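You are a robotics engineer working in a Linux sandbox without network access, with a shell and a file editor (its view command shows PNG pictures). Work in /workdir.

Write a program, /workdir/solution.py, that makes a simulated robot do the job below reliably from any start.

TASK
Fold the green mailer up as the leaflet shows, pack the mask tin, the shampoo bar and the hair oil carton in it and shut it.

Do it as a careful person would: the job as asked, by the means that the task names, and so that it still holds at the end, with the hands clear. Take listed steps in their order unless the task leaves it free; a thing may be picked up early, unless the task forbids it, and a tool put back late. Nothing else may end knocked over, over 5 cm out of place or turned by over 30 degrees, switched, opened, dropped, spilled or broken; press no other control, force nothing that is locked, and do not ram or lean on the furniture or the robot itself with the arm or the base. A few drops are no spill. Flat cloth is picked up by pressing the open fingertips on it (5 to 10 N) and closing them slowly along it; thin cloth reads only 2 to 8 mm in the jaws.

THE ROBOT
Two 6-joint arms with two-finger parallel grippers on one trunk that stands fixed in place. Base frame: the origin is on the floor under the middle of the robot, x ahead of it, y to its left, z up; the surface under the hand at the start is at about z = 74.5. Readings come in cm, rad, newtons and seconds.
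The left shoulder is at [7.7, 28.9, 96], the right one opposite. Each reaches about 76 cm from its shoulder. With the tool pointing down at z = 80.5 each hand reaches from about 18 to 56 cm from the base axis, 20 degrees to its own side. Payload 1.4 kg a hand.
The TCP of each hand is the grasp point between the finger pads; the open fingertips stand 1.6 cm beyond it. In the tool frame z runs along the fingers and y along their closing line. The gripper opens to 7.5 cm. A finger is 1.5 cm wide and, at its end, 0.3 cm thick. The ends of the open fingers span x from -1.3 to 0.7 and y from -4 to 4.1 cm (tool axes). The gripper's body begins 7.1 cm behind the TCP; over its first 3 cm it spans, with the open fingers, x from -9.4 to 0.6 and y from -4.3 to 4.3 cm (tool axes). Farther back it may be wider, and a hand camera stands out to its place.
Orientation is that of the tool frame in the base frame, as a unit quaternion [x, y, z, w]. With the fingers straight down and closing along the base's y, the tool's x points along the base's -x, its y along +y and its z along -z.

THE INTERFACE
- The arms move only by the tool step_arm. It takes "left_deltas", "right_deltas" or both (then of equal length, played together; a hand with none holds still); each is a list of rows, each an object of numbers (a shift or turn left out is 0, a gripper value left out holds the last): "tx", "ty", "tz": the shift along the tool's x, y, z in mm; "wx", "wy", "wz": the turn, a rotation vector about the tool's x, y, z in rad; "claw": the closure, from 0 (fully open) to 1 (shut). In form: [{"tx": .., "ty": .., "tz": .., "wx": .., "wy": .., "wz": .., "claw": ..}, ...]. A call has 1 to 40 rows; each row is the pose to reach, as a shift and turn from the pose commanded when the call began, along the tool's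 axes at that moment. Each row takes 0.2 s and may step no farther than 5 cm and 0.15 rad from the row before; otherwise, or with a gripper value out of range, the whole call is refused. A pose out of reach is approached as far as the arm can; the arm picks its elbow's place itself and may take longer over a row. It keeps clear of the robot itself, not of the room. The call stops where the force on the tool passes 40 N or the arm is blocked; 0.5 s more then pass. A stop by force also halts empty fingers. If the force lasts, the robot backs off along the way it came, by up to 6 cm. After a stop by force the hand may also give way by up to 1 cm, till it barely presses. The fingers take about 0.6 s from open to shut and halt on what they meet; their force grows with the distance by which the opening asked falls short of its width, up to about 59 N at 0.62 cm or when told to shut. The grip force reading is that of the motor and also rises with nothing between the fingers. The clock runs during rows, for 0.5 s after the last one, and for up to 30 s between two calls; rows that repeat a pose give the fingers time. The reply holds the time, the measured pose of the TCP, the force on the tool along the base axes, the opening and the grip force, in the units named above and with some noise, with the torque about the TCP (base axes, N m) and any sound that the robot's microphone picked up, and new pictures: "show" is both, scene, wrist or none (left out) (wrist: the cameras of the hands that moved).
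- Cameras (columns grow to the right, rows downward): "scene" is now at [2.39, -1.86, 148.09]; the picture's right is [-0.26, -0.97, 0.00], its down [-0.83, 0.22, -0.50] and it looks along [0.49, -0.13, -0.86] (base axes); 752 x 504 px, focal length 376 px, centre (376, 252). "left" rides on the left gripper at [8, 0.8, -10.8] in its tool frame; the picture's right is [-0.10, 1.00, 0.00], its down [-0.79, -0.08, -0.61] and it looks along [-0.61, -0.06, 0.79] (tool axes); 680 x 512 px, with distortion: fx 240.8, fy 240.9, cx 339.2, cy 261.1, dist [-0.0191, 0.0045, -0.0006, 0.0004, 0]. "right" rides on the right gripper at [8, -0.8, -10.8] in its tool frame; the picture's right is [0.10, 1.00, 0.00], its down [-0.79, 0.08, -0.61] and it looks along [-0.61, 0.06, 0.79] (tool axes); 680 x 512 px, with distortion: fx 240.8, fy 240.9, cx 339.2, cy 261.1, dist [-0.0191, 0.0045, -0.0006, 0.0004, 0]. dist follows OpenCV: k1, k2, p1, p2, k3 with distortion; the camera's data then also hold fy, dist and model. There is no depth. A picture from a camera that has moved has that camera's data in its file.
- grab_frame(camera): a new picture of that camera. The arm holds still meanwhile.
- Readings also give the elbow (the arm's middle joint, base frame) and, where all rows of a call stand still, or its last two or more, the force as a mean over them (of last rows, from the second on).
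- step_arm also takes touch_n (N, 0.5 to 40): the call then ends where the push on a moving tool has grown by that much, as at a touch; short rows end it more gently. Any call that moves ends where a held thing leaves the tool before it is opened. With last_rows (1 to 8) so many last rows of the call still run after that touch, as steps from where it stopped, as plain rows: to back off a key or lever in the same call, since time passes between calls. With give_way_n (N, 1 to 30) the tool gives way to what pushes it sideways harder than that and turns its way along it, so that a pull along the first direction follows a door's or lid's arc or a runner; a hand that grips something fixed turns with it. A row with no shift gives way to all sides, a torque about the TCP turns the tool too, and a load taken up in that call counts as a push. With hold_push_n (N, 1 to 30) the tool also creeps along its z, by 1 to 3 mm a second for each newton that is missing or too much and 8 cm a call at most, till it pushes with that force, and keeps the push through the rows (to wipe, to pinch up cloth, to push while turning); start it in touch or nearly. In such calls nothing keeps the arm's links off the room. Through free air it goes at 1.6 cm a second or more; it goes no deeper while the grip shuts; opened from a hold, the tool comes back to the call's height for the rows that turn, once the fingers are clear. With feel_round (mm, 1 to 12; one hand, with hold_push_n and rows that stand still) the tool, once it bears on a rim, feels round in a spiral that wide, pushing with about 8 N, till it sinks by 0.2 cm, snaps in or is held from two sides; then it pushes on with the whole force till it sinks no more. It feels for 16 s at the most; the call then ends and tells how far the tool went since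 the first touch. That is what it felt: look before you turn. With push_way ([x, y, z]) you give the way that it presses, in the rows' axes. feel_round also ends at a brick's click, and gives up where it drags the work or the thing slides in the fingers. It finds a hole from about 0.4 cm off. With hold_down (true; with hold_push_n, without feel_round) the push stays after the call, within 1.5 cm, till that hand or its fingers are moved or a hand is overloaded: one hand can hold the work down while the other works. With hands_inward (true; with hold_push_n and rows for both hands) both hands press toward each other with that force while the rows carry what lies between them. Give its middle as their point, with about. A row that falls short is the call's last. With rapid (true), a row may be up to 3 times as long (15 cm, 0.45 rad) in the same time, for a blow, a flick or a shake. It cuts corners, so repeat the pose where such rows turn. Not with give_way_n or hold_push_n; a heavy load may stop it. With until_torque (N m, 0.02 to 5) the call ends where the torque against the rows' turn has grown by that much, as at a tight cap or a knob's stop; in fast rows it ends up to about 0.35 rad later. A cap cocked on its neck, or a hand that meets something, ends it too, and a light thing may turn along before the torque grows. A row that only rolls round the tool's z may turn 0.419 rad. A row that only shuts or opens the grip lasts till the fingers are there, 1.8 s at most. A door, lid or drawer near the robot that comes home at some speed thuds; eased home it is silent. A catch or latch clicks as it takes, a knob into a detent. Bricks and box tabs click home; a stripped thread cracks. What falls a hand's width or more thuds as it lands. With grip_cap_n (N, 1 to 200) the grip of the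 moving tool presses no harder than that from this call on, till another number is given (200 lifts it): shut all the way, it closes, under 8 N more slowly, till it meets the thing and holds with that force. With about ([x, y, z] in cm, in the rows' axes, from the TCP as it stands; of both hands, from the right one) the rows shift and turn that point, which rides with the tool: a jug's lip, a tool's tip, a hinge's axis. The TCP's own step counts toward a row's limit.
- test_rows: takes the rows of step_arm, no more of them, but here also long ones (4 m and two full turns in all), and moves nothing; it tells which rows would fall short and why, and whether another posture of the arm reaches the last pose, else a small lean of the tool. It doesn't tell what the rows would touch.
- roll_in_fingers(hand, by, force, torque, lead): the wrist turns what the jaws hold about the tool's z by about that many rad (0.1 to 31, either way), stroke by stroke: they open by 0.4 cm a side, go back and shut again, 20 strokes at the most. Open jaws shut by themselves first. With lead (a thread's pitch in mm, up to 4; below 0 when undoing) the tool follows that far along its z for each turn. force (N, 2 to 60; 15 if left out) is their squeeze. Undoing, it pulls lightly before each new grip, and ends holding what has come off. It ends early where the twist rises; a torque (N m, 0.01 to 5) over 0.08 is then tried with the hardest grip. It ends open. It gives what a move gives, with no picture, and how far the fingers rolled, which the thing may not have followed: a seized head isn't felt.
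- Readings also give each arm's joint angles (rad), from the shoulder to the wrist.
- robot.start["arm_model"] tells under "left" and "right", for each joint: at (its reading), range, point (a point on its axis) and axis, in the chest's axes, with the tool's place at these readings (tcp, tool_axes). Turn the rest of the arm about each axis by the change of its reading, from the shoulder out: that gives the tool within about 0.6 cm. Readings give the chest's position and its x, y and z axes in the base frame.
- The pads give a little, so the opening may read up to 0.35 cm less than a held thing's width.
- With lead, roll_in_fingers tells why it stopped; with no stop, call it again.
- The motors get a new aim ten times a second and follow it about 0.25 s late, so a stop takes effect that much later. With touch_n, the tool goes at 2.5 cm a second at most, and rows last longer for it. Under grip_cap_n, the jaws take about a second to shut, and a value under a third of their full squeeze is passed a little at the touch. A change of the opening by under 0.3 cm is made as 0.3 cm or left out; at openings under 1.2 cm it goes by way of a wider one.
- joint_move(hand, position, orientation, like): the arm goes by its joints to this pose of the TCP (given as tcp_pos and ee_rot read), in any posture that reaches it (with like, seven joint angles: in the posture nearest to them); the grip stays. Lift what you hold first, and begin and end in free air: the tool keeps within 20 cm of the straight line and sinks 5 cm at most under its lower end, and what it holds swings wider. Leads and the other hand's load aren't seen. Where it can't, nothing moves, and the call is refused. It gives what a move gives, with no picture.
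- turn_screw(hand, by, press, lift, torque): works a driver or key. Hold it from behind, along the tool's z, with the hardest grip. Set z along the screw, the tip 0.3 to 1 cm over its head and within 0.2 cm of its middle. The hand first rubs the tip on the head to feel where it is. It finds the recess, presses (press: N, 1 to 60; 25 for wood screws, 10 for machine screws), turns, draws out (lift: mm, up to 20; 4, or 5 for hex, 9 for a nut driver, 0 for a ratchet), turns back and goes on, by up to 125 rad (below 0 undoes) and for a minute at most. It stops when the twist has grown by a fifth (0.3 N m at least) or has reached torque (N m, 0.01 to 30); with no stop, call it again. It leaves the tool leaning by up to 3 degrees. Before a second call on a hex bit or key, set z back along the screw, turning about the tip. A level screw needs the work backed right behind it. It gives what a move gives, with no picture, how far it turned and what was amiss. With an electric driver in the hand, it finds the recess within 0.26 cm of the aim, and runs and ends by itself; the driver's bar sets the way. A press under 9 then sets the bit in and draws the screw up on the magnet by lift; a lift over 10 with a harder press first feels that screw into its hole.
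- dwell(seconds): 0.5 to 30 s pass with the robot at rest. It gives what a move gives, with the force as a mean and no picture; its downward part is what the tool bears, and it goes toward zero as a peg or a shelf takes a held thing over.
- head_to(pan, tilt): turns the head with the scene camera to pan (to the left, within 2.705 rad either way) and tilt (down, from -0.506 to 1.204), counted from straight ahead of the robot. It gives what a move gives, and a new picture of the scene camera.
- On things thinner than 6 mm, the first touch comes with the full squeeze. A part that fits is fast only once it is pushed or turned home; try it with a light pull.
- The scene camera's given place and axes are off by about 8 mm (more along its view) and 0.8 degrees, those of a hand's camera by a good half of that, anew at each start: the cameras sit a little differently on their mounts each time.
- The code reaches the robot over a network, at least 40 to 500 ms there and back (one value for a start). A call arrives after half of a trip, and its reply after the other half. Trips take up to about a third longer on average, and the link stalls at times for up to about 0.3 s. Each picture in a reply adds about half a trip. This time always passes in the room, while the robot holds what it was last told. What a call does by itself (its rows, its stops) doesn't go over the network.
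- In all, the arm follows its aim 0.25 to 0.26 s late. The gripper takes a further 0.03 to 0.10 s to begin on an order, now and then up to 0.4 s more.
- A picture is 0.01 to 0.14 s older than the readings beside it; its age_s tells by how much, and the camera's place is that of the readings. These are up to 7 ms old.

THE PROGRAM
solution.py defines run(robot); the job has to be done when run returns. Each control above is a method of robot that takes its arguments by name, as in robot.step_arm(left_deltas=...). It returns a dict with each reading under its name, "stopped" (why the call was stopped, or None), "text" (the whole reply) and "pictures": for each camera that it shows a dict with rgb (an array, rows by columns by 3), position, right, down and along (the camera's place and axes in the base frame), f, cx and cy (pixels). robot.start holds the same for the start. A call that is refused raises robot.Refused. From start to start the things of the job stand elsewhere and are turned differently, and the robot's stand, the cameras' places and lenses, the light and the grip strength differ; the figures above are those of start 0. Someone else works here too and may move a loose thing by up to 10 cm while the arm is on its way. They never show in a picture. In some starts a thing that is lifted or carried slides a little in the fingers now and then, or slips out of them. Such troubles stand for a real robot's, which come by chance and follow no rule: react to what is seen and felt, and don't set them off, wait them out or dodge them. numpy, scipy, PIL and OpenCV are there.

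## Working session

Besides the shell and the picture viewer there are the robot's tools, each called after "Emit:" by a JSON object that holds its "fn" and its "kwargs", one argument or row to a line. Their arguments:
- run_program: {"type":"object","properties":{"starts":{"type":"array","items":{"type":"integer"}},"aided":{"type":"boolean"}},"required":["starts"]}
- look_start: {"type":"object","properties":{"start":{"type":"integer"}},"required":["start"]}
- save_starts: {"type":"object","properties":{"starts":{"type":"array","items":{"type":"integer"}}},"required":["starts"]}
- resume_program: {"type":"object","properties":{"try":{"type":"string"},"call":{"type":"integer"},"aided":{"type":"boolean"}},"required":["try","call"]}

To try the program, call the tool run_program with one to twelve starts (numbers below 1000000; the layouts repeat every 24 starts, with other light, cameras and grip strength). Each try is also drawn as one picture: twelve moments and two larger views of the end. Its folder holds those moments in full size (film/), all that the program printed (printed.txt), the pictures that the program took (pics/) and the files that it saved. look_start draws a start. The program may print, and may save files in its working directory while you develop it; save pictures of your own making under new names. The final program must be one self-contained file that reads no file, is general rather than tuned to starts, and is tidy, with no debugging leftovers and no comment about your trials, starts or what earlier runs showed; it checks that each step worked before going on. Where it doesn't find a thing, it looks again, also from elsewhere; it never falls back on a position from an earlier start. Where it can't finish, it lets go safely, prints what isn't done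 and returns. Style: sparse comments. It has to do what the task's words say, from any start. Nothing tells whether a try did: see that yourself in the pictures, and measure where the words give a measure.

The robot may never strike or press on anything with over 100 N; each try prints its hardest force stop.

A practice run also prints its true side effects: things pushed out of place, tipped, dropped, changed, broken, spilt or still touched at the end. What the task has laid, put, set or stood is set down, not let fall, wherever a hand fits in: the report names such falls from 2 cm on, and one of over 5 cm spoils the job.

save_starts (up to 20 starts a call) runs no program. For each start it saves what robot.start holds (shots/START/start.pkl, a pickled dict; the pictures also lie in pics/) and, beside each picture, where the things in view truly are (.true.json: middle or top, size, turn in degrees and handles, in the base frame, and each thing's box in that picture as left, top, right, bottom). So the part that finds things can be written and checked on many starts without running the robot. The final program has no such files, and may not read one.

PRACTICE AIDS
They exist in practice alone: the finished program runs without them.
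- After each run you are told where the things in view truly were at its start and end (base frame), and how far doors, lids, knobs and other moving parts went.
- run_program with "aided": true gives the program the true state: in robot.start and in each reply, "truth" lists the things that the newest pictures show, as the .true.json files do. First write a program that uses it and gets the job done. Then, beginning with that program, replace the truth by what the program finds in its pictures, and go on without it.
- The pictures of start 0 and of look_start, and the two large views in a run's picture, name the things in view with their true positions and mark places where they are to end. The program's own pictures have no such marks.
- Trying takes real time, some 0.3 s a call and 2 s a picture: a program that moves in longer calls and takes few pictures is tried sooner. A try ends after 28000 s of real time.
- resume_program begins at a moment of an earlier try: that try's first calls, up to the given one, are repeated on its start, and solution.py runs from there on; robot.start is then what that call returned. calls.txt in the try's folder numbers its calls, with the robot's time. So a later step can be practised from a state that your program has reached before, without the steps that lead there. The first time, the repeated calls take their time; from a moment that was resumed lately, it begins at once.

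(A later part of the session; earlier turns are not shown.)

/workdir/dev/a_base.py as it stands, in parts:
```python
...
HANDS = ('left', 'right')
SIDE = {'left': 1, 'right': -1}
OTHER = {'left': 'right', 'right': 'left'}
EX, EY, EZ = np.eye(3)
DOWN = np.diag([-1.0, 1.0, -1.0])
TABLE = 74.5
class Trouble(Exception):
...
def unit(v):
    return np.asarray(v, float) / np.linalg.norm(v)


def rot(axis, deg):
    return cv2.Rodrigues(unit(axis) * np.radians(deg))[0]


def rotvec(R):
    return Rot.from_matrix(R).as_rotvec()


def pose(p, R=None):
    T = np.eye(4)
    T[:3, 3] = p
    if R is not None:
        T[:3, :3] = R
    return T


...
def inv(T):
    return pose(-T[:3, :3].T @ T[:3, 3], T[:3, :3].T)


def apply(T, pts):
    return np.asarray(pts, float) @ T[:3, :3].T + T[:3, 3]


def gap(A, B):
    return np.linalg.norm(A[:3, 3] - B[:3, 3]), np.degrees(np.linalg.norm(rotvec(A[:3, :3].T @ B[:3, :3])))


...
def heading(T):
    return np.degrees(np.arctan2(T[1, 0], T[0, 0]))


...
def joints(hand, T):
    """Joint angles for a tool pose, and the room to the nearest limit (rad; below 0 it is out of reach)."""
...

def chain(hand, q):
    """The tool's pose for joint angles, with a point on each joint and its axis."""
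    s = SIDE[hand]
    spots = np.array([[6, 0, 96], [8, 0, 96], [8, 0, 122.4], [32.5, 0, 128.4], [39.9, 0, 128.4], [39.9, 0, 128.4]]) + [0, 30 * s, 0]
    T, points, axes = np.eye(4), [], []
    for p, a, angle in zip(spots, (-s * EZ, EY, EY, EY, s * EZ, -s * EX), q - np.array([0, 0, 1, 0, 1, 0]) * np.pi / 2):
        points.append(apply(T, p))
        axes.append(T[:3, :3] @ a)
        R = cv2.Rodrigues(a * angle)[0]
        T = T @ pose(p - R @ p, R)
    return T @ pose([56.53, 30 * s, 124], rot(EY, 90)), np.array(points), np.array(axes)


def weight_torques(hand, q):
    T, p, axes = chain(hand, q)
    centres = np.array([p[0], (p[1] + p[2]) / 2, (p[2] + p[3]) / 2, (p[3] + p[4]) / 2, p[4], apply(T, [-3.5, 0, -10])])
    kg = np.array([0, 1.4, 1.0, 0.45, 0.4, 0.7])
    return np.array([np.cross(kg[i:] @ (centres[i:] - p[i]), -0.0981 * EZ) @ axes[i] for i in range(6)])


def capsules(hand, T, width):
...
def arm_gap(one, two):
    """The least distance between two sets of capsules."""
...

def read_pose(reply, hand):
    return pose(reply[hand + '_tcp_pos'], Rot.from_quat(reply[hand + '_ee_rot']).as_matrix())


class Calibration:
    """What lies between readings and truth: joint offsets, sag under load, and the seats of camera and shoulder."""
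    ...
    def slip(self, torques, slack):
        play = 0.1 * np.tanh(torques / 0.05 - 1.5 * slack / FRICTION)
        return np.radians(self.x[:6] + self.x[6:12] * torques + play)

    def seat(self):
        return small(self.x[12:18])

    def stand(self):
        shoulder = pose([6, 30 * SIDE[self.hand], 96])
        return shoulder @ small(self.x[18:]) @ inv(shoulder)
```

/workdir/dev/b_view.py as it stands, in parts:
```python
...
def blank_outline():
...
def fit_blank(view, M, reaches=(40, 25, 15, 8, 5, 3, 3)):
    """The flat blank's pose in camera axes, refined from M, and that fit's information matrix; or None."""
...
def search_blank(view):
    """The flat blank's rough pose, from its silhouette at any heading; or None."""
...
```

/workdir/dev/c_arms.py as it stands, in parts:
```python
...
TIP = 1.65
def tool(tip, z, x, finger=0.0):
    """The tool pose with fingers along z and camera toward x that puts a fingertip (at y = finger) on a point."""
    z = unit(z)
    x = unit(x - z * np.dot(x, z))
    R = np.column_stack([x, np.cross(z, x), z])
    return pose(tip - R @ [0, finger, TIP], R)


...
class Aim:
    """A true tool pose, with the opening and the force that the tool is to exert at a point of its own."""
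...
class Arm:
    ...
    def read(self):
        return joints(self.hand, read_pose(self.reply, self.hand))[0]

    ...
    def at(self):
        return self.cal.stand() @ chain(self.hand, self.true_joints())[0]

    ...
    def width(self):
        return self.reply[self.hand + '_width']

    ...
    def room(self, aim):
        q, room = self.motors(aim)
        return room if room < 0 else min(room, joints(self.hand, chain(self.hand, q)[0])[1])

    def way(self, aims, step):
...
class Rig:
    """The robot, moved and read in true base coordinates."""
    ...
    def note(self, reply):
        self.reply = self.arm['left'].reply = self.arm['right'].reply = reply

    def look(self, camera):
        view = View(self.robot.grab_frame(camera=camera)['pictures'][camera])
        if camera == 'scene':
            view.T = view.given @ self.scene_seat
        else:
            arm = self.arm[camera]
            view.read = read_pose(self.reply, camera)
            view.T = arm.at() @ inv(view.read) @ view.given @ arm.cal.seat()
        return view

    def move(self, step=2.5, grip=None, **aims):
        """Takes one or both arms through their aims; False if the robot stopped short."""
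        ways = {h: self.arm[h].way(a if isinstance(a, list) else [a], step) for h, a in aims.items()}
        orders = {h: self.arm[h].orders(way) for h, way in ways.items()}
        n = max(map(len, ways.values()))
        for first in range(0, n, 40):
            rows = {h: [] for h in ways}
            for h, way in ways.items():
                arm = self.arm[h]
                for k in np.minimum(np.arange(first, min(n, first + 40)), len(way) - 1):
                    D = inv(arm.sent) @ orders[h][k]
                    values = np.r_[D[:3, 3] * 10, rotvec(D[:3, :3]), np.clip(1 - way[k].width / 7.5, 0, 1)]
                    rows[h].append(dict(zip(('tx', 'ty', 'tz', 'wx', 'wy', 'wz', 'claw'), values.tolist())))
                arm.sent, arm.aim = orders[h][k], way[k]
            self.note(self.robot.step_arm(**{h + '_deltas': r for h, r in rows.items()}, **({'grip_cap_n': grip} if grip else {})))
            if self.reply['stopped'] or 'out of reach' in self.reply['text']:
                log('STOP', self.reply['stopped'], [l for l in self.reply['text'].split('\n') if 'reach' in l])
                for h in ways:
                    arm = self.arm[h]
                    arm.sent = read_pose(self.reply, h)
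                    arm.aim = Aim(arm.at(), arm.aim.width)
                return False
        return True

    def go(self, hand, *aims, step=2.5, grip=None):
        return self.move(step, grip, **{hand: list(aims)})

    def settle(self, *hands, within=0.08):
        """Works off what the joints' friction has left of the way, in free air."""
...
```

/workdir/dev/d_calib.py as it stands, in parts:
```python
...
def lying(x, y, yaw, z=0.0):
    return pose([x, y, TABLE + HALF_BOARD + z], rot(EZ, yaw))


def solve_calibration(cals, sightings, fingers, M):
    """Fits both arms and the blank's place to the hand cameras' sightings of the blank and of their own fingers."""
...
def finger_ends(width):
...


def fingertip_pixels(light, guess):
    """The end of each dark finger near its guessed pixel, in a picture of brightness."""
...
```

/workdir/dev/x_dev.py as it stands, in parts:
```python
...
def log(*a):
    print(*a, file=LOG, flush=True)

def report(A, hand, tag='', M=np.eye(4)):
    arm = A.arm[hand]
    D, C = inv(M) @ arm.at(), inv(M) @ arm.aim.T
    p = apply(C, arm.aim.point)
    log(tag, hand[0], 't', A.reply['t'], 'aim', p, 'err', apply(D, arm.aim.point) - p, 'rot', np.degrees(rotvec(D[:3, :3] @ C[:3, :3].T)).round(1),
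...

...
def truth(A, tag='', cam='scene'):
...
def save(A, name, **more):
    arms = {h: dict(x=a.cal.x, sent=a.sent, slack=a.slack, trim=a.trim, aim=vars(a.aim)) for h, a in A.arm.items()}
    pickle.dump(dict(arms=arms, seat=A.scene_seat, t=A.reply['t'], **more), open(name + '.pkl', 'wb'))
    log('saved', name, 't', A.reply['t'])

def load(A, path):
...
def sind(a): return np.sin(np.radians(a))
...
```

```bash
cd /workdir && cat dev/b_view.py dev/d_calib.py dev/x_dev.py dev/e1.py dev/lib.py mk.sh lg; sed -n '/^def run/,$p' runs/020_start13/solution.py
```

```text
# ---------------------------------------------------------------- pictures

class View:
    """A picture with its camera: T takes camera axes (right, down, along) into the base frame."""

    def __init__(self, pic):
        self.rgb = np.asarray(pic['rgb'])
        U, _, V = np.linalg.svd(np.column_stack([pic['right'], pic['down'], pic['along']]))
        self.T = self.given = pose(pic['position'], U @ V)
        self.f = np.array([pic['f'], pic.get('fy', pic['f'])])
        self.c = np.array([pic['cx'], pic['cy']])
        self.dist = np.array(pic.get('dist', np.zeros(5)), float)
        im = self.rgb.astype(np.float32)
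        self.green = im[..., 1] - im[..., 0]
        self.tint = self.green / (im.sum(2) + 30)

    def pixels(self, P):
        z = np.maximum(P[..., 2], 1e-3)
        x, y = np.clip(P[..., 0] / z, -2.2, 2.2), np.clip(P[..., 1] / z, -2.2, 2.2)
        k1, k2, p1, p2, k3 = self.dist
        r2 = x * x + y * y
        g = 1 + r2 * (k1 + r2 * (k2 + r2 * k3))
        return np.stack([x * g + 2 * p1 * x * y + p2 * (r2 + 2 * x * x),
                         y * g + p1 * (r2 + 2 * y * y) + 2 * p2 * x * y], -1) * self.f + self.c

    def project(self, pts):
        return self.pixels(apply(inv(self.T), pts))

    def rays(self, uv):
        K = np.array([[self.f[0], 0, self.c[0]], [0, self.f[1], self.c[1]], [0, 0, 1]])
        xy = cv2.undistortPoints(np.asarray(uv, float).reshape(-1, 1, 2), K, self.dist).reshape(-1, 2)
        return np.c_[xy, np.ones(len(xy))] @ self.T[:3, :3].T

    def on_level(self, uv, z):
        d = self.rays(uv)
        return self.T[:3, 3] + d * ((z - self.T[2, 3]) / d[:, 2:])

    def sample(self, image, pts):
        uv = self.project(pts).astype(np.float32)
        return cv2.remap(image, uv[..., 0], uv[..., 1], cv2.INTER_LINEAR)


# ---------------------------------------------------------------- the flat blank
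# Mailer frame: origin in the middle of the base panel's board, x to its right end, y to the lid, z up.

HALF_BOARD = 0.15
RIGHT_HALF = [
    [(1.2, -11.95), (9.3, -11.95)], [(9.8, -11.68), (12.14, -11.68), (14.77, -10.2), (14.77, -6.5)],
    [(14.9, -5.82), (16.0, -5.82)], [(16.9, -5.39), (23, -5.1), (23, -4.2)], [(23, -1.8), (23, 1.8)],
    [(23, 4.2), (23, 5.1), (16.9, 5.39)], [(16, 5.82), (14.9, 5.82)],
    [(14.77, 6.5), (14.77, 10.2), (12.14, 11.68), (10.3, 11.68)],
    [(10, 12.55), (11, 13.11), (12, 13.99), (13, 15.18), (14.14, 16.91), (14.14, 20.46), (9, 22.28)],
    [(8.28, 23.3), (8.28, 26.47), (8.11, 27.33), (7.62, 28.06), (6.89, 28.55), (6.03, 28.72), (0, 28.72)]]
SILHOUETTE = np.vstack([np.vstack(RIGHT_HALF), np.vstack(RIGHT_HALF)[::-1] * [-1, 1]])


def blank_outline():
    pts, ways = [], []
    for run in RIGHT_HALF:
        for a, b in zip(np.array(run), np.array(run[1:])):
            n = int(np.ceil(np.linalg.norm(b - a) / 0.3))
            pts += list(a + (np.arange(n)[:, None] + 0.5) / n * (b - a))
            ways += [unit([(b - a)[1], (a - b)[0]])] * n
    pts, ways = np.c_[pts, np.full(len(pts), HALF_BOARD)], np.c_[ways, np.zeros(len(ways))]
    return np.r_[pts, pts * [-1, 1, 1]], np.r_[ways, ways * [-1, 1, 1]]


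def outline_hits(view, C, reach):
    """Where green turns to wood across the outline, for the mailer at C in camera axes."""
    P, N = blank_outline()
    uv = view.pixels(apply(C, P))
    t = view.pixels(apply(C, P + 0.05 * np.cross(EZ, N))) - uv
    n = t[:, ::-1] * [1, -1] / (np.linalg.norm(t, axis=1, keepdims=True) + 1e-9)
    n *= np.sign(((view.pixels(apply(C, P + 0.05 * N)) - uv) * n).sum(1, keepdims=True))
    s = np.arange(-reach - 4, reach + 4.01, 0.5)
    Q = (uv[:, None] + s[None, :, None] * n[:, None]).T[::-1]
    green, tint = (map_coordinates(im, Q, order=1, cval=np.nan).T for im in (view.green, view.tint))
    drop = -gaussian_filter1d(np.nan_to_num(green), 1.5, axis=1, order=1)
    score = np.zeros_like(drop)
    score[:, 8:-8] = (tint[:, :-16] > 0.06) & (tint[:, 16:] < -0.025)
    score *= drop * (1 - 0.5 * np.abs(s) / (reach + 4))
    i, k = np.arange(len(P)), np.clip(score.argmax(1), 1, len(s) - 2)
    a, b, c = drop[i, k - 1], drop[i, k], drop[i, k + 1]
    off = s[k] + 0.5 * np.clip(0.5 * (a - c) / (a - 2 * b + c - 1e-9), -1, 1)
    good = (score[i, k] > 1.2) & (apply(C, P)[:, 2] > 2)
    return P[good], (uv + off[:, None] * n)[good], n[good]


def fit_blank(view, M, reaches=(40, 25, 15, 8, 5, 3, 3)):
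    """The flat blank's pose in camera axes, refined from M, and that fit's information matrix; or None."""
    C = inv(view.T) @ M
    for reach in reaches:
        P, hits, n = outline_hits(view, C, reach)
        if len(P) < 80:
            return None
        for _ in range(3):
            def misses(x):
                return ((view.pixels(apply(small(x) @ C, P)) - hits) * n).sum(1)
            r = misses(np.zeros(6))
            J = np.array([(misses(1e-4 * e) - r) / 1e-4 for e in np.eye(6)]).T
            w = 1 / (1 + (r / max(0.6, reach / 4)) ** 2)
            H = J.T @ (J * w[:, None])
            C = small(-np.linalg.solve(H + np.diag([1, 1, 1, 0.12, 0.12, 0.12]) * (reach / 3) ** 2, J.T @ (w * r))) @ C
    return (C, H) if np.mean(np.abs(r) < 0.7) > 0.8 else None


def search_blank(view):
    """The flat blank's rough pose, from its silhouette at any heading; or None."""
    cell = 0.5
    ys, xs = np.meshgrid(np.arange(-75, 75, cell), np.arange(-15, 110, cell))
    tint = view.sample(view.tint, np.stack([xs, ys, np.full_like(xs, TABLE)], -1))
    votes = (tint > 0.06).astype(np.float32) - (tint < -0.04)
    half, best = 62, (0, None)
    for yaw in range(0, 360, 3):
        shape = np.zeros((2 * half + 1, 2 * half + 1), np.uint8)
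        corners = SILHOUETTE @ rot(EZ, yaw)[:2, :2].T / cell + half
        cv2.fillPoly(shape, [np.round(corners[:, ::-1] * 16).astype(np.int32)], 1, shift=4)
        _, score, _, (j, i) = cv2.minMaxLoc(cv2.matchTemplate(votes, shape.astype(np.float32), cv2.TM_CCORR))
        if score / shape.sum() > best[0]:
            spot = [xs[i + half, j + half], ys[i + half, j + half], TABLE + HALF_BOARD]
            best = score / shape.sum(), pose(spot, rot(EZ, yaw))
    return best[1] if best[0] > 0.6 else None


# ---------------------------------------------------------------- calibration on the flat blank

def lying(x, y, yaw, z=0.0):
    return pose([x, y, TABLE + HALF_BOARD + z], rot(EZ, yaw))


def solve_calibration(cals, sightings, fingers, M):
    """Fits both arms and the blank's place to the hand cameras' sightings of the blank and of their own fingers."""
    data = []
    for hand, read, given, slack, (C, H) in sightings:
        q = joints(hand, read)[0]
        spread = np.linalg.inv(H) * 0.4 ** 2 + np.diag([0.05] * 3 + [0.09] * 3) ** 2
        data.append((hand, q, weight_torques(hand, q), slack, inv(read) @ given, C, np.linalg.inv(np.linalg.cholesky(spread))))

    def misses(x):
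        cals['left'].x, cals['right'].x = x[:24], x[24:48]
        seats, stands = {h: cals[h].seat() for h in HANDS}, {h: inv(lying(*x[48:])) @ cals[h].stand() for h in HANDS}
        out = [(x[:48] - np.tile(Calibration.PRIOR, 2)) / np.tile(Calibration.SPREAD, 2)]
        for hand, (view, tips, pixels) in fingers.items():
            out.append((view.pixels(apply(inv(inv(view.read) @ view.given @ seats[hand]), tips)) - pixels).ravel() / 0.5)
        for hand, q, torques, slack, mount, C, weigh in data:
            E = C @ stands[hand] @ chain(hand, q + cals[hand].slip(torques, slack))[0] @ mount @ seats[hand]
            out.append(weigh @ np.r_[E[:3, 3], np.degrees(cv2.Rodrigues(E[:3, :3])[0].ravel())])
        return np.concatenate(out)

    start = np.r_[cals['left'].x, cals['right'].x, M[:2, 3], heading(M)]
    x = least_squares(misses, start, loss='soft_l1', f_scale=2.5, x_scale='jac', max_nfev=12).x
    worst = np.abs(misses(x)[-6 * len(data):]).reshape(-1, 6).max(1)
    return lying(*x[48:]), worst


def finger_ends(width):
    return np.array([[0.58, -width / 2 - 0.18, 1.58], [0.58, width / 2 + 0.18, 1.58]])


def fingertip_pixels(light, guess):
    """The end of each dark finger near its guessed pixel, in a picture of brightness."""
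    found = []
    for u, v in np.round(guess).astype(int):
        patch = cv2.resize(light[v - 30:v + 40, u - 35:u + 35].astype(np.float32), None, fx=6, fy=6, interpolation=cv2.INTER_CUBIC)
        dark, bright = np.percentile(patch, 5), np.median(patch[:120])
        for _ in range(2):
            _, labels = cv2.connectedComponents((patch < (dark + bright) / 2).astype(np.uint8))
            rows, cols = np.nonzero(labels == np.bincount(labels[-1], labels[-1] > 0).argmax())
            top, col = rows.min(), cols[rows < rows.min() + 9].mean()
            bright = np.median(patch[max(0, top - 30):max(1, top - 10), max(0, int(col) - 20):int(col) + 20])
        found.append([u - 35 + (col + 0.5) / 6 - 0.5, v - 30 + top / 6 - 0.5])
    return np.array(found)

import pickle
np.set_printoptions(precision=2, suppress=True, linewidth=200)
LOG = open('log.txt', 'w')
def log(*a):
    print(*a, file=LOG, flush=True)

def report(A, hand, tag='', M=np.eye(4)):
    arm = A.arm[hand]
    D, C = inv(M) @ arm.at(), inv(M) @ arm.aim.T
    p = apply(C, arm.aim.point)
    log(tag, hand[0], 't', A.reply['t'], 'aim', p, 'err', apply(D, arm.aim.point) - p, 'rot', np.degrees(rotvec(D[:3, :3] @ C[:3, :3].T)).round(1),
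        'F', (arm.exerts() @ M[:3, :3]).round(1), 'w', arm.width(), A.reply[hand + '_grasp_force'], A.reply['stopped'] or '', [l for l in A.reply['text'].split('\n') if 'sound' in l or 'hear' in l] or '')

def short(n):
    return ''.join(w[0] for w in n.split()[2:]).upper() if n != 'green mailer lid' else 'lid'

SEEN = [None]
def truth(A, tag='', cam='scene'):
    r = A.robot.grab_frame(camera=cam)
    T = r.get('truth') or []
    m = [t for t in T if t['name'] == 'green mailer']
    d = {short(t['name']): round(t['now']) for t in T if 'now' in t}
    p = [(*t['centre'], t['yaw'], t['tilt']) for t in m]
    if p == SEEN[0]: p = []
    elif p: SEEN[0] = p
    log('   ', tag, *p, ' '.join(f'{k}={v}' for k, v in sorted(d.items()) if v))
    return d

def quick_calibrate(A, n=9):
    A.note(A.robot.head_to(pan=0, tilt=1.05))
    A.move(**{h: Aim(pose([30, 34 * SIDE[h], 95], DOWN), 0) for h in HANDS})
    sv = A.look('scene')
    M = search_blank(sv); Cs = fit_blank(sv, M, (8, 5, 3, 3))[0]
    rng = np.random.default_rng(0); S = []
    for h in HANDS:
        s = SIDE[h]; k = 0; arm = A.arm[h]
        while k < n:
            T = pose([rng.uniform(34, 52), M[1, 3] + s * rng.uniform(-6, 16), rng.uniform(82, 90)], rot(EZ, -s * rng.uniform(-40, 110)) @ rot(EY, rng.uniform(-45, 15)) @ rot(EX, rng.uniform(-30, 30)) @ DOWN)
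            if min(arm.room(P) for P in arm.way([T], 2.5)) < 0.1: continue
            A.go(h, T); v = A.look(h); f = fit_blank(v, M)
            if f: S.append((h, v, f)); k += 1
            else: log('no fit')
        A.go(h, pose([36, 20 * s, 92], DOWN), pose([30, 34 * s, 95], DOWN))
    M, worst = solve_calibration({h: A.arm[h].cal for h in HANDS}, S, M)
    for arm in A.arm.values(): arm.aim = Aim(arm.at(), arm.aim.width)
    A.scene_seat = inv(sv.given) @ M @ inv(Cs)
    log('calib', M[:3, 3], heading(M), worst, '\n', A.arm['left'].cal.x, '\n', A.arm['right'].cal.x)
    return M

NCALL = [0]
def save(A, name, **more):
    arms = {h: dict(x=a.cal.x, sent=a.sent, slack=a.slack, trim=a.trim, aim=vars(a.aim)) for h, a in A.arm.items()}
    pickle.dump(dict(arms=arms, seat=A.scene_seat, t=A.reply['t'], **more), open(name + '.pkl', 'wb'))
    log('saved', name, 't', A.reply['t'])

def load(A, path):
    d = pickle.load(open('/workdir/runs/' + path + '.pkl', 'rb'))
    for h, a in A.arm.items():
        if 'arms' in d:
            s = d['arms'][h]
            a.cal.x, a.sent, a.slack, a.trim, a.aim = s['x'], s['sent'], s['slack'], s['trim'], Aim(**s['aim'])
        else:
            a.cal.x, a.sent = d['cal'][h], d['sent'][h]
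            a.aim = Aim(a.at(), a.width())
    A.scene_seat = d['seat']
    return d

def lean(az, tilt):
    return rot(EZ, az) @ np.array([np.sin(np.radians(tilt)), 0, -np.cos(np.radians(tilt))])

def sind(a): return np.sin(np.radians(a))
def cosd(a): return np.cos(np.radians(a))

def run(robot):
    A = Rig(robot)
    A.note(A.robot.head_to(pan=0, tilt=1.05))
    A.move(**{h: Aim(pose([30, 34 * SIDE[h], 95], DOWN), 7.5) for h in HANDS})
    sv = A.look('scene')
    M = search_blank(sv); Cs = fit_blank(sv, M, (8, 5, 3, 3))[0]
    rng = np.random.default_rng(0); S = []
    for h in HANDS:
        s = SIDE[h]; k = 0; arm = A.arm[h]
        while k < 30:
            T = pose([rng.uniform(29, 56), s * rng.uniform(-10, 22), rng.uniform(81, 88)], rot(EZ, -s * rng.uniform(-40, 120)) @ rot(EY, rng.uniform(-45, 25)) @ rot(EX, rng.uniform(-40, 40)) @ DOWN)
            way = arm.way([T], 2.5)
            if min(arm.room(P) for P in way) < 0.1: continue
            if min(min(c[0][:, 0].min(), c[1][:, 0].min()) for c in [[x[:-1] for x in capsules(h, P.T, 7.5)] for P in way]) < 19: continue
            ok = A.go(h, T); v = A.look(h); f = fit_blank(v, M)
            if f and ok: S.append(dict(hand=h, read=v.read, given=v.given, fit=f, slack=arm.slack.copy(), strain=arm.strain(), light=v.rgb.max(2)[170:330, 220:460], width=arm.width())); k += 1
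            else: log('no fit')
        A.go(h, pose([36, 20 * s, 92], DOWN), pose([30, 34 * s, 95], DOWN))
    pickle.dump((S, M, sv.given, Cs), open('views.pkl', 'wb'))
    save(A, 'raw')
import glob, pickle, sys
for f in sorted(glob.glob('/workdir/dev/[a-w]_*.py')): exec(compile(open(f).read(), f, 'exec'))
sys.path.insert(0, '/workdir/dev')
from mont import mont
np.set_printoptions(precision=2, suppress=True, linewidth=200)
def unview(d):
    v = View.__new__(View); v.__dict__.update(d); return v
import json
def pic(path):
    d = json.load(open(path + '.json')); d['rgb'] = cv2.imread(path + '.png')[..., ::-1]
    return d
#!/bin/sh
cd /workdir; cat dev/[a-w]_*.py dev/x_dev.py dev/$1.py > solution.py
#!/bin/sh
cat $(ls -d /workdir/runs/*/ | tail -1)log.txt
def run(robot):
    A = Rig(robot)
    A.note(A.robot.head_to(pan=0, tilt=1.05))
    A.move(**{h: Aim(pose([30, 34 * SIDE[h], 95], DOWN), 7.5) for h in HANDS})
    sv = A.look('scene')
    M = search_blank(sv); Cs = fit_blank(sv, M, (8, 5, 3, 3))[0]
    rng = np.random.default_rng(0); S = []
    for h in HANDS:
        s = SIDE[h]; k = 0; arm = A.arm[h]
        while k < 30:
            T = pose([rng.uniform(29, 56), s * rng.uniform(-10, 22), rng.uniform(81, 88)], rot(EZ, -s * rng.uniform(-40, 120)) @ rot(EY, rng.uniform(-45, 25)) @ rot(EX, rng.uniform(-40, 40)) @ DOWN)
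            way = arm.way([T], 2.5)
            if min(arm.room(P) for P in way) < 0.1: continue
            if min(min(c[0][:, 0].min(), c[1][:, 0].min()) for c in [[x[:-1] for x in capsules(h, P.T, 7.5)] for P in way]) < 19: continue
            ok = A.go(h, T); v = A.look(h); f = fit_blank(v, M)
            if f and ok: S.append(dict(hand=h, read=v.read, given=v.given, fit=f, slack=arm.slack.copy(), strain=arm.strain(), light=v.rgb.max(2)[170:330, 220:460], width=arm.width())); k += 1
            else: log('no fit')
        A.go(h, pose([36, 20 * s, 92], DOWN), pose([30, 34 * s, 95], DOWN))
    pickle.dump((S, M, sv.given, Cs), open('views.pkl', 'wb'))
    save(A, 'raw')
```

View /workdir/start0/pics/000_scene.png

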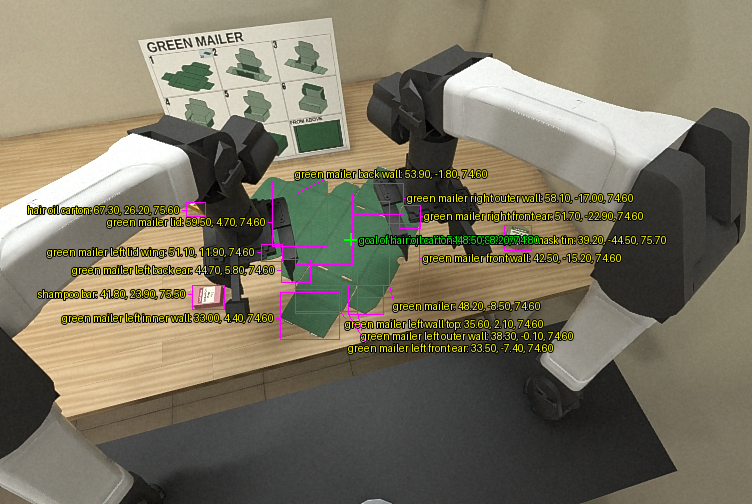

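```bash
cd /workdir
python3 - <<'EOF'
import json,glob
for s in range(24):
    T=json.load(open(glob.glob(f'shots/{s}/pics/*scene.true.json')[0]))
    if isinstance(T,dict): T=T.get('things',T)
    d={t['name']:t for t in T}
    out=[]
    for n in ('green mailer','mask tin','shampoo bar','hair oil carton'):
        t=d.get(n)
        out.append('-' if t is None else '(%5.1f %5.1f %4d)'%(t['centre'][0],t['centre'][1],t.get('yaw',0)))
    print(s,*out)
print([t for t in T if t['name'] in ('green mailer','green mailer lid','mask tin')])
print([t['name'] for t in T])
EOF
```

```text
0 ( 48.2  -8.5  -40) ( 39.2 -44.5 -125) ( 41.8  23.9   -8) ( 67.3  26.2  138)
1 ( 46.8   2.9   42) ( 46.9 -21.1  101) ( 33.3  39.8  -21) ( 54.7  26.0  -73)
2 ( 40.9   1.0  -97) ( 43.0 -30.6   51) ( 54.7  24.4 -137) ( 68.3  25.6   74)
3 ( 42.5   5.7  -83) ( 48.1 -30.6   18) ( 56.0  26.2 -172) ( 40.7  35.6  131)
4 ( 43.2  -0.1 -104) ( 45.2 -34.3  -46) ( 49.0  29.8  -90) ( 61.8  17.9  -42)
5 ( 49.5  -0.8   62) ( 36.8 -29.1   46) ( 55.4  28.6  -99) ( 39.6  31.1   40)
6 ( 44.0  -8.5   -1) ( 52.8 -29.9  -41) ( 34.7  27.6 -108) ( 59.1  24.8 -104)
7 ( 50.3  -3.6  113) ( 41.7 -31.3 -110) ( 62.3  19.4 -100) ( 33.7  21.5  160)
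8 ( 54.2  -6.8   72) ( 46.7 -46.4  126) ( 56.2  29.4  -74) ( 47.8  19.3  -76)
9 ( 48.8 -10.5 -141) ( 33.9 -40.1  163) ( 43.7  17.5   42) ( 48.0  28.3  104)
10 ( 48.7   2.7  -45) ( 45.8 -24.9   92) ( 46.2  29.9    6) ( 37.8  32.1    8)
11 ( 46.6 -21.2  -40) ( 59.0 -44.6   49) ( 31.6  24.3   74) ( 60.7  15.9 -109)
12 ( 39.8  -6.8 -137) ( 37.5 -36.4  110) ( 30.3  17.2   12) ( 43.0  27.8  -85)
13 ( 38.9  -7.1  -90) ( 38.2 -43.1   57) ( 55.9  18.4  -15) ( 60.5  10.7   95)
14 ( 36.2  -9.0  -83) ( 54.5 -31.1  -11) ( 37.8  22.1 -149) ( 46.7  16.9  153)
15 ( 48.5   4.2  -62) ( 47.4 -20.6  -39) ( 48.9  31.9  123) ( 69.4  33.8   67)
16 ( 36.3  -6.9  -26) ( 26.1 -22.7  -88) ( 36.5  32.2  129) ( 52.9  36.6  -48)
17 ( 36.0   4.8 -114) ( 34.2 -28.0  -47) ( 43.5  33.7   55) ( 31.3  34.4 -137)
18 ( 36.6   0.9  -93) ( 44.4 -32.9 -174) ( 26.7  30.7 -121) ( 56.6  23.7  123)
19 ( 46.1  -0.7  -76) ( 65.2 -27.9   84) ( 36.1  26.1  105) ( 75.9  14.9  178)
20 ( 45.3  -9.3 -178) ( 45.7 -48.8 -178) ( 52.6  21.5   30) ( 36.5  28.7   93)
21 ( 38.9   7.0  -94) ( 52.3 -25.5 -134) ( 51.9  30.2   41) ( 57.6  23.5   82)
22 ( 45.8  -5.0  -76) ( 59.1 -42.6  -19) ( 41.6  26.6   74) ( 54.2  17.8  -41)
23 ( 45.0   4.2  -54) ( 31.1 -28.7  175) ( 40.7  36.1    9) ( 49.2  36.9  -15)
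[{'name': 'green mailer', 'centre': [45.0, 4.2, 74.6], 'size': [19.6, 11.3, 0.3], 'yaw': -54.0, 'tilt': 0, 'foot_top_z': [74.5, 74.8], 'box': [336, 202, 409, 264]}, {'name': 'mask tin', 'centre': [31.1, -28.7, 75.7], 'size': [5.5, 5.5, 2.4], 'yaw': 175.0, 'tilt': 0, 'foot_top_z': [74.5, 76.9], 'box': [493, 278, 519, 302]}, {'name': 'green mailer lid', 'centre': [59.1, 14.4, 74.6], 'moves': 'turns', 'axis': [0.59, -0.81, 0.0], 'pivot': [54.7, 11.2, 74.6], 'now': -0.0, 'shut_open': [90.0, 0.0], 'box': [312, 162, 383, 212]}]
['green mailer', 'mask tin', 'green mailer inside', 'shampoo bar', 'hair oil carton', 'green mailer left inner wall', 'green mailer front wall', 'green mailer left wall top', 'green mailer left back ear', 'green mailer left front ear', 'green mailer left outer wall', 'green mailer left lid wing', 'green mailer right front ear', 'green mailer right outer wall', 'green mailer back wall', 'green mailer lid']
```

```bash
cd /workdir && python3 - <<'EOF'
import re
s=open('dev/a_base.py').read()
old=s[s.index('def chain(hand, q):'):s.index('def weight_torques')]
new='''def chain(hand, q):
    """The tool's pose for joint angles (or a stack of them), with a point on each joint and its axis."""
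    s = SIDE[hand]
    spots = np.array([[6, 0, 96], [8, 0, 96], [8, 0, 122.4], [32.5, 0, 128.4], [39.9, 0, 128.4], [39.9, 0, 128.4]]) + [0, 30 * s, 0]
    T, points, axes = np.tile(np.eye(4), q.shape[:-1] + (1, 1)), [], []
    for p, a, angle in zip(spots, (-s * EZ, EY, EY, EY, s * EZ, -s * EX), (q - np.array([0, 0, 1, 0, 1, 0]) * np.pi / 2).T):
        points.append(T[..., :3, :3] @ p + T[..., :3, 3])
        axes.append(T[..., :3, :3] @ a)
        K = np.array([[0, -a[2], a[1], 0], [a[2], 0, -a[0], 0], [-a[1], a[0], 0, 0], [0, 0, 0, 0]])
        K[:3, 3] = -K[:3, :3] @ p
        T = T @ (np.eye(4) + np.multiply.outer(np.sin(angle), K) + np.multiply.outer(1 - np.cos(angle), K @ K))
    return T @ pose([56.53, 30 * s, 124], np.column_stack([-EZ, EY, EX])), np.array(points), np.array(axes)


'''
s=s.replace(old,new)
s=s.replace('''def rot(axis, deg):''','''def sind(deg):
    return np.sin(np.radians(deg))


def cosd(deg):
    return np.cos(np.radians(deg))


def rot(axis, deg):''')
s=s.replace('''def read_pose(reply, hand):''','''def slab_gap(parts):
    """The least distance of the capsules from the robot's own top plate."""
    P = np.linspace(parts[0], parts[1], 5)
    return (np.hypot(np.maximum(P[..., 0] - 14.5, 0), np.maximum(P[..., 2] - 89.3, 0)) - parts[2]).min()


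def lowest(parts):
    return (np.minimum(parts[0][:, 2], parts[1][:, 2]) - parts[2]).min()


def read_pose(reply, hand):''')
open('dev/a_base.py','w').write(s)

s=open('dev/d_calib.py').read()
old=s[s.index('def solve_calibration'):s.index('def finger_ends')]
new='''def solve_calibration(cals, sightings, fingers, M):
    """Fits both arms and the blank's place to the hand cameras' sightings of the blank and of their own fingers."""
    data = {}
    for hand in HANDS:
        rows = []
        for view, C, H in sightings[hand]:
            q = joints(hand, view.read)[0]
            spread = np.linalg.inv(H) * 0.4 ** 2 + np.diag([0.05] * 3 + [0.09] * 3) ** 2
            rows.append((q, weight_torques(hand, q), view.slack, inv(view.read) @ view.given, C, np.linalg.inv(np.linalg.cholesky(spread))))
        data[hand] = [np.array(column) for column in zip(*rows)]

    def misses(x):
        cals['left'].x, cals['right'].x = x[:24], x[24:48]
        out = [(x[:48] - np.tile(Calibration.PRIOR, 2)) / np.tile(Calibration.SPREAD, 2)]
        for hand, cal in cals.items():
            q, torques, slack, mount, C, weigh = data[hand]
            tips, pixels = fingers[hand]
            E = C @ inv(lying(*x[48:])) @ cal.stand() @ chain(hand, q + cal.slip(torques, slack))[0] @ mount @ cal.seat()
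            out.append((weigh @ np.c_[E[:, :3, 3], np.degrees(rotvec(E[:, :3, :3]))][..., None]).ravel())
            out.append((sightings[hand][0][0].pixels(apply(inv(mount[0] @ cal.seat()), tips)) - pixels).ravel() / 0.5)
        return np.concatenate(out)

    x = np.r_[cals['left'].x, cals['right'].x, M[:2, 3], heading(M)]
    for k in range(12):
        r = misses(x)
        J = np.array([(misses(x + 1e-5 * e) - r) / 1e-5 for e in np.eye(len(x))]).T
        w = (1 + (r / (30 if k < 3 else 2.5)) ** 2) ** -0.5
        x = x - np.linalg.lstsq(J * w[:, None], r * w, rcond=None)[0]
    return lying(*x[48:]), np.median(np.abs(misses(x)[48:]))


'''
s=s.replace(old,new)
s+='''

def viewpoints(rig, hand, M):
    """Varied poses above the blank from which the hand's camera sees much of it."""
    s, arm, rng = SIDE[hand], rig.arm[hand], np.random.default_rng(0)
    view = rig.look(hand)
    mount, outline = inv(arm.at()) @ view.T, apply(M, blank_outline()[0])
    for k in range(3000):
        if k % 3:
            R = rot(EZ, -s * rng.uniform(-40, 120)) @ rot(EY, rng.uniform(-45, 25)) @ rot(EX, rng.uniform(-40, 40)) @ DOWN
        else:
            R = rot(EX, -s * rng.uniform(30, 55)) @ rot(EZ, -s * rng.uniform(-90, 110)) @ DOWN
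        T = pose([rng.uniform(32, 52), s * rng.uniform(-12, 24), rng.uniform(82, 90)], R)
        P = apply(inv(T @ mount), outline)
        uv = view.pixels(P)
        seen = (P[:, 2] > 4) & (np.linalg.norm(P, axis=1) < 38) & (uv > 15).all(1) & (uv < [665, 330]).all(1)
        if seen.mean() > 0.4 and arm.room(Aim(T)) > 0.1 and gap(T, arm.aim.T)[1] > 25 and rig.clear(hand, [T], floor=TABLE + 4.5):
            yield T


def calibrate(rig, M, count=14):
    """Calibrates both arms on the flat blank, which lies near M, and returns its pose."""
    sightings, fingers = {h: [] for h in HANDS}, {}
    for hand in HANDS:
        for _, T in zip(range(3 * count), viewpoints(rig, hand, M)):
            arrived = rig.go(hand, Aim(T, 7.5), step=4)
            view = rig.look(hand)
            fit = fit_blank(view, M)
            if arrived and fit:
                sightings[hand].append((view, *fit))
            if len(sightings[hand]) == count:
                break
        rig.park(hand)
        if len(sightings[hand]) < count // 2:
            raise Trouble('the hand cameras do not see the mailer')
        view, tips = sightings[hand][0][0], finger_ends(rig.arm[hand].width())
        light = np.percentile([seen[0].rgb.max(2) for seen in sightings[hand]], 75, axis=0)
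        fingers[hand] = tips, fingertip_pixels(light, view.pixels(apply(inv(view.given) @ view.read, tips)))
    M, miss = solve_calibration({h: rig.arm[h].cal for h in HANDS}, sightings, fingers, M)
    log('calibration', M[:2, 3], heading(M), miss, [len(v) for v in sightings.values()], *['\\n%s' % rig.arm[h].cal.x for h in HANDS])
    for arm in rig.arm.values():
        arm.aim = Aim(arm.at(), arm.aim.width)
    return M
'''
open('dev/d_calib.py','w').write(s)

s=open('dev/c_arms.py').read()
s=s.replace("view.read = read_pose(self.reply, camera)\n","view.read, view.slack = read_pose(self.reply, camera), arm.slack\n")
s=s.replace('''    def move(self, step=2.5''','''    def clear(self, hand, aims, floor=-np.inf):
        """Whether a way is within reach and keeps off the other arm, the robot's top plate and a floor level."""
        arm, other = self.arm[hand], self.arm[OTHER[hand]]
        rest = capsules(other.hand, other.aim.T, other.aim.width)
        for row in arm.way(aims, 4):
            parts = capsules(hand, row.T, row.width)
            if arm.room(row) < 0.02 or arm_gap(parts, rest) < 1.5 or slab_gap(parts) < 2 or lowest(parts) < floor:
                return False
        return True

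    def park(self, *hands):
        self.move(4, **{h: Aim(pose([30, 34 * SIDE[h], 95], DOWN), 7.5) for h in hands})

    def move(self, step=2.5''')
open('dev/c_arms.py','w').write(s)

s=open('dev/x_dev.py').read()
s=s[:s.index('def quick_calibrate')]+s[s.index('NCALL = [0]'):]
s=s[:s.index('def sind(a)')]
open('dev/x_dev.py','w').write(s)
EOF
cat > dev/e1.py <<'EOF'

import time
def run(robot):
    A = Rig(robot)
    A.note(A.robot.head_to(pan=0, tilt=1.05))
    A.park(*HANDS)
    sv = A.look('scene')
    M = search_blank(sv); Cs = fit_blank(sv, M, (8, 5, 3, 3))[0]
    t = time.process_time()
    M = calibrate(A, M)
    A.scene_seat = inv(sv.given) @ M @ inv(Cs)
    log('cpu', time.process_time() - t)
    truth(A)
    save(A, 'cal', M=M)
EOF
./mk.sh e1; python3 - <<'EOF'
exec(open('/workdir/dev/lib.py').read())
q=np.array([0.3,0.4,1.5,1.0,1.3,0.5])
T=chain('left',q)[0]; print(joints('left',T), chain('left',np.array([q,q]))[0].shape)
print(inv(T)@chain('left',np.array([q,q]))[0][1])
EOF
```

```text
(array([0.3, 0.4, 1.5, 1. , 1.3, 0.5]), np.float64(0.5349999999999997)) (2, 4, 4)
[[1. 0. 0. 0.]
 [0. 1. 0. 0.]
 [0. 0. 1. 0.]
 [0. 0. 0. 1.]]
```

Emit:
{"fn": "run_program", "kwargs": {
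  "starts": [6],
  "aided": true
}}

```text
start 6: the program ran to its end; ended at 115 s after 64 calls; force stops 0; side effects: none; picture: runs/021_start6/film.png
truly, at the start (base frame, cm): green mailer middle [44.0, -8.5, 74.6], turned -1.0 degrees; mask tin middle [52.8, -29.9, 75.7], turned -41.0 degrees; green mailer inside top [44.0, -8.1, 74.8], turned -1.0 degrees; shampoo bar middle [34.7, 27.6, 75.5], turned -108.0 degrees; hair oil carton middle [59.1, 24.8, 75.6], turned -104.0 degrees; green mailer left lid wing middle [33.1, 9.1, 74.6], turned to 0.0 degrees (shut 90.0, open 0.0); green mailer left back ear middle [32.0, 0.3, 74.6], turned to 0.0 degrees (shut 90.0, open 0.0); green mailer tuck flap middle [44.2, 17.2, 74.6], turned to -0.0 degrees (shut 90.0, open 0.0); green mailer lid middle [44.1, 9.0, 74.6], turned to -0.0 degrees (shut 90.0, open 0.0); green mailer left front ear middle [31.9, -17.0, 74.6], turned to -0.0 degrees (shut 90.0, open 0.0); green mailer left outer wall middle [31.0, -8.4, 74.6], turned to -0.0 degrees (shut 90.0, open 0.0); green mailer left wall top middle [27.5, -8.3, 74.6], turned to 0.0 degrees (shut 90.0, open 0.0); green mailer left inner wall middle [24.0, -8.3, 74.6], turned to 0.0 degrees (shut 90.0, open 0.0); green mailer back wall middle [44.0, 0.3, 74.6], turned to -0.0 degrees (shut 90.0, open 0.0); green mailer front wall middle [43.9, -17.3, 74.6], turned to 0.0 degrees (shut 90.0, open 0.0); green mailer right lid wing middle [55.1, 8.9, 74.6], turned to 0.0 degrees (shut 90.0, open 0.0)
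truly, at the end (base frame, cm): green mailer middle [44.0, -8.5, 74.6], turned -1.0 degrees; mask tin middle [52.8, -29.9, 75.7], turned -41.0 degrees; green mailer inside top [44.0, -8.1, 74.8], turned -1.0 degrees; shampoo bar middle [34.7, 27.6, 75.5], turned -108.0 degrees; hair oil carton middle [59.1, 24.8, 75.6], turned -104.0 degrees; green mailer left front ear middle [31.9, -17.0, 74.6], turned to -0.0 degrees (shut 90.0, open 0.0); green mailer tuck flap middle [44.2, 17.2, 74.6], turned to -0.0 degrees (shut 90.0, open 0.0); green mailer front wall middle [43.9, -17.3, 74.6], turned to 0.0 degrees (shut 90.0, open 0.0); green mailer left lid wing middle [33.1, 9.1, 74.6], turned to 0.0 degrees (shut 90.0, open 0.0); green mailer left outer wall middle [31.0, -8.4, 74.6], turned to -0.0 degrees (shut 90.0, open 0.0); green mailer left wall top middle [27.5, -8.3, 74.6], turned to 0.0 degrees (shut 90.0, open 0.0); green mailer left inner wall middle [24.0, -8.3, 74.6], turned to 0.0 degrees (shut 90.0, open 0.0); green mailer lid middle [44.1, 9.0, 74.6], turned to -0.0 degrees (shut 90.0, open 0.0); green mailer right front ear middle [55.9, -17.3, 74.6], turned to -0.0 degrees (shut 90.0, open 0.0); green mailer left back ear middle [32.0, 0.3, 74.6], turned to 0.0 degrees (shut 90.0, open 0.0); green mailer right lid wing middle [55.1, 8.9, 74.6], turned to 0.0 degrees (shut 90.0, open 0.0)
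truly, parts that move: green mailer left lid wing turns from 90 (shut) to 0 (open) degrees: 0 at the start, 0 to 0 on the way, 0 at the end; green mailer left back ear turns from 90 (shut) to 0 (open) degrees: 0 at the start, 0 to 0 on the way, 0 at the end; green mailer tuck flap turns from 90 (shut) to 0 (open) degrees: -0 at the start, -0 to -0 on the way, -0 at the end; green mailer lid turns from 90 (shut) to 0 (open) degrees: -0 at the start, -0 to -0 on the way, -0 at the end; green mailer left front ear turns from 90 (shut) to 0 (open) degrees: -0 at the start, -0 to -0 on the way, -0 at the end; green mailer left outer wall turns from 90 (shut) to 0 (open) degrees: -0 at the start, -0 to -0 on the way, -0 at the end; green mailer left wall top turns from 90 (shut) to 0 (open) degrees: 0 at the start, 0 to 0 on the way, 0 at the end; green mailer left inner wall turns from 90 (shut) to 0 (open) degrees: 0 at the start, 0 to 0 on the way, 0 at the end
```

```bash
cd /workdir && ./lg; tail -2 $(ls -d runs/*/ | tail -1)calls.txt
```

```text
calibration [44.15 -7.1 ] 1.4808390609942652 0.45629740942937463 [14, 14] 
[-2.72 -0.23  0.36  2.38 -2.3  -2.18  0.    0.03  0.04  0.27  0.41  0.1  -0.09  0.04  0.19 -0.07  0.31 -0.04  0.05  0.13 -0.13  0.37 -0.62  0.  ] 
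[ 2.14  0.12 -0.18 -2.66 -0.16  0.31  0.    0.02  0.04  0.21  0.33  0.1   0.09 -0.46 -0.08 -0.64  0.03  0.05 -0.05 -0.13  0.17 -0.15 -0.52  0.  ]
cpu 14.041997652000001
     (44.0, -8.5, 74.6, -1.0, 0) 
saved cal t 111.6
63 111.6 s step_arm
64 114.4 s grab_frame
```

```bash
cd /workdir
cat >> dev/x_dev.py <<'EOF'

def true_pose(A):
    r = A.robot.grab_frame(camera='scene')
    t = [t for t in r['truth'] if t['name'] == 'green mailer'][0]
    return lying(*t['centre'][:2], t['yaw'])

def snap(A, *cams):
    for c in cams: A.robot.grab_frame(camera=c)
EOF
cat > dev/e1.py <<'EOF'

def leaning(M, tip, away, tilt, camera, width=0.0, finger=0, push=(0, 0, 0)):
    """An aim in the mailer's frame: the hand leans toward `away`; finger +1 puts the lower fingertip on the point."""
    z = -(unit(away) * sind(tilt) + EZ * cosd(tilt))
    T = tool(np.array(tip, float), z, np.array(camera, float))
    y = finger * width / 2 * (1 if T[:3, 1] @ away > 0 else -1)
    return Aim(M @ tool(np.array(tip, float), z, np.array(camera, float), y), width, M[:3, :3] @ np.array(push, float), (0, y, TIP))

def polar(hinge, out, r, a, off=0.15):
    return np.array(hinge, float) + r * (out * cosd(a) + EZ * sind(a)) - off * (EZ * cosd(a) - out * sind(a))

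def run(robot):
    A = Rig(robot)
    M = load(A, '021_start6/cal')['M']
    cam = -EX
    out, hinge = -EY, (0, -5.65, 0)
    hold = lambda z, push=(0, 0, 0): leaning(M, (0, 3.0, z), -out, 32, cam, push=push)
    ramp = lambda p, push=(0, 0, 0), tilt=28: leaning(M, p, out, tilt, cam, 2.5, 1, push)
    start = polar(hinge, out, 7.2, 0, 0)
    A.move(left=[hold(8), hold(1.0)], right=[ramp(start + 8 * EZ), ramp(start + 1 * EZ)])
    A.settle(*HANDS)
    A.move(0.7, left=[hold(0.3), hold(0.3, (0, -3, -22))], right=[ramp(start, (0, 0, -1.5))])
    report(A, 'left', 'hold', M); report(A, 'right', 'down', M)
    edge = polar(hinge, out, 6.3, 0, 0)
    A.move(0.7, right=[ramp(edge, (0, 1, -1)), ramp(edge, (0, 10, 0))])
    report(A, 'left', 'hold', M); report(A, 'right', 'push', M); truth(A, 'push')
    radial = lambda a: -(out * cosd(a) + EZ * sind(a))
    normal = lambda a: EZ * cosd(a) - out * sind(a)
    for a in (10, 20, 30, 40):
        A.move(0.7, right=ramp(polar(hinge, out, 6.3, a, 0), 10 * radial(a) + min(a / 30, 1) * 3.4 * normal(a)))
        report(A, 'right', a, M); truth(A, a)
    for a in (50, 60, 75, 90, 105, 120):
        A.move(0.7, right=ramp(polar(hinge, out, 5, a), 4 * normal(a)))
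        report(A, 'right', a, M); truth(A, a)
    A.move(1.5, right=[ramp(polar(hinge, out, 5, a)) for a in (110, 95, 80)] + [ramp((0, -9, 10))])
    truth(A, 'released')
    A.move(left=[hold(0.3), hold(10)])
    truth(A, 'end')
    save(A, 'front', M=M)
EOF
./mk.sh e1
```

```text
(no output)
```

Emit:
{"fn": "resume_program", "kwargs": {
  "try": "021_start6",
  "call": 64,
  "aided": true
}}

```text
start 6: the program ran to its end; ended at 151 s after 31 calls; force stops 0; side effects: none; picture: runs/022_start6/film.png
truly, at the start (base frame, cm): green mailer middle [44.0, -8.5, 74.6], turned -1.0 degrees; mask tin middle [52.8, -29.9, 75.7], turned -41.0 degrees; green mailer inside top [44.0, -8.1, 74.8], turned -1.0 degrees; shampoo bar middle [34.7, 27.6, 75.5], turned -108.0 degrees; hair oil carton middle [59.1, 24.8, 75.6], turned -104.0 degrees; green mailer left lid wing middle [33.1, 9.1, 74.6], turned to 0.0 degrees (shut 90.0, open 0.0); green mailer left back ear middle [32.0, 0.3, 74.6], turned to 0.0 degrees (shut 90.0, open 0.0); green mailer tuck flap middle [44.2, 17.2, 74.6], turned to -0.0 degrees (shut 90.0, open 0.0); green mailer lid middle [44.1, 9.0, 74.6], turned to -0.0 degrees (shut 90.0, open 0.0); green mailer left front ear middle [31.9, -17.0, 74.6], turned to -0.0 degrees (shut 90.0, open 0.0); green mailer left outer wall middle [31.0, -8.4, 74.6], turned to -0.0 degrees (shut 90.0, open 0.0); green mailer left wall top middle [27.5, -8.3, 74.6], turned to 0.0 degrees (shut 90.0, open 0.0); green mailer left inner wall middle [24.0, -8.3, 74.6], turned to 0.0 degrees (shut 90.0, open 0.0); green mailer back wall middle [44.0, 0.3, 74.6], turned to -0.0 degrees (shut 90.0, open 0.0); green mailer front wall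 middle [43.9, -17.3, 74.6], turned to 0.0 degrees (shut 90.0, open 0.0); green mailer right lid wing middle [55.1, 8.9, 74.6], turned to 0.0 degrees (shut 90.0, open 0.0)
truly, at the end (base frame, cm): green mailer middle [44.0, -8.5, 74.7], turned -1.0 degrees; mask tin middle [52.8, -29.9, 75.7], turned -41.0 degrees; green mailer inside top [44.0, -8.1, 74.8], turned -1.0 degrees; shampoo bar middle [34.7, 27.6, 75.5], turned -108.0 degrees; hair oil carton middle [59.1, 24.8, 75.6], turned -104.0 degrees; green mailer front wall middle [43.9, -17.3, 74.7], turned to -0.0 degrees (shut 90.0, open 0.0); green mailer back wall middle [44.0, 0.3, 74.7], turned to 0.0 degrees (shut 90.0, open 0.0); green mailer right back ear middle [56.0, 0.1, 74.7], turned to 0.0 degrees (shut 90.0, open 0.0); green mailer left front ear middle [31.9, -17.0, 74.7], turned to 0.0 degrees (shut 90.0, open 0.0); green mailer right front ear middle [55.9, -17.3, 74.7], turned to 0.0 degrees (shut 90.0, open 0.0); green mailer left back ear middle [32.0, 0.3, 74.7], turned to 0.0 degrees (shut 90.0, open 0.0); green mailer lid middle [44.1, 9.0, 74.7], turned to -0.0 degrees (shut 90.0, open 0.0); green mailer right outer wall middle [57.0, -8.6, 74.7], turned to 0.0 degrees (shut 90.0, open 0.0); green mailer left outer wall middle [31.0, -8.4, 74.7], turned to 0.0 degrees (shut 90.0, open 0.0); green mailer right wall top middle [60.4, -8.6, 74.7], turned to -0.0 degrees (shut 90.0, open 0.0); green mailer left wall top middle [27.5, -8.3, 74.7], turned to -0.0 degrees (shut 90.0, open 0.0)
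truly, parts that move: green mailer left lid wing turns from 90 (shut) to 0 (open) degrees: 0 at the start, 0 to 0 on the way, 0 at the end; green mailer left back ear turns from 90 (shut) to 0 (open) degrees: 0 at the start, 0 to 0 on the way, 0 at the end; green mailer tuck flap turns from 90 (shut) to 0 (open) degrees: -0 at the start, -0 to -0 on the way, -0 at the end; green mailer lid turns from 90 (shut) to 0 (open) degrees: -0 at the start, -0 to -0 on the way, -0 at the end; green mailer left front ear turns from 90 (shut) to 0 (open) degrees: -0 at the start, -0 to -0 on the way, 0 at the end; green mailer left outer wall turns from 90 (shut) to 0 (open) degrees: -0 at the start, -0 to -0 on the way, 0 at the end; green mailer left wall top turns from 90 (shut) to 0 (open) degrees: 0 at the start, 0 to 0 on the way, -0 at the end; green mailer left inner wall turns from 90 (shut) to 0 (open) degrees: 0 at the start, 0 to 0 on the way, 0 at the end
```

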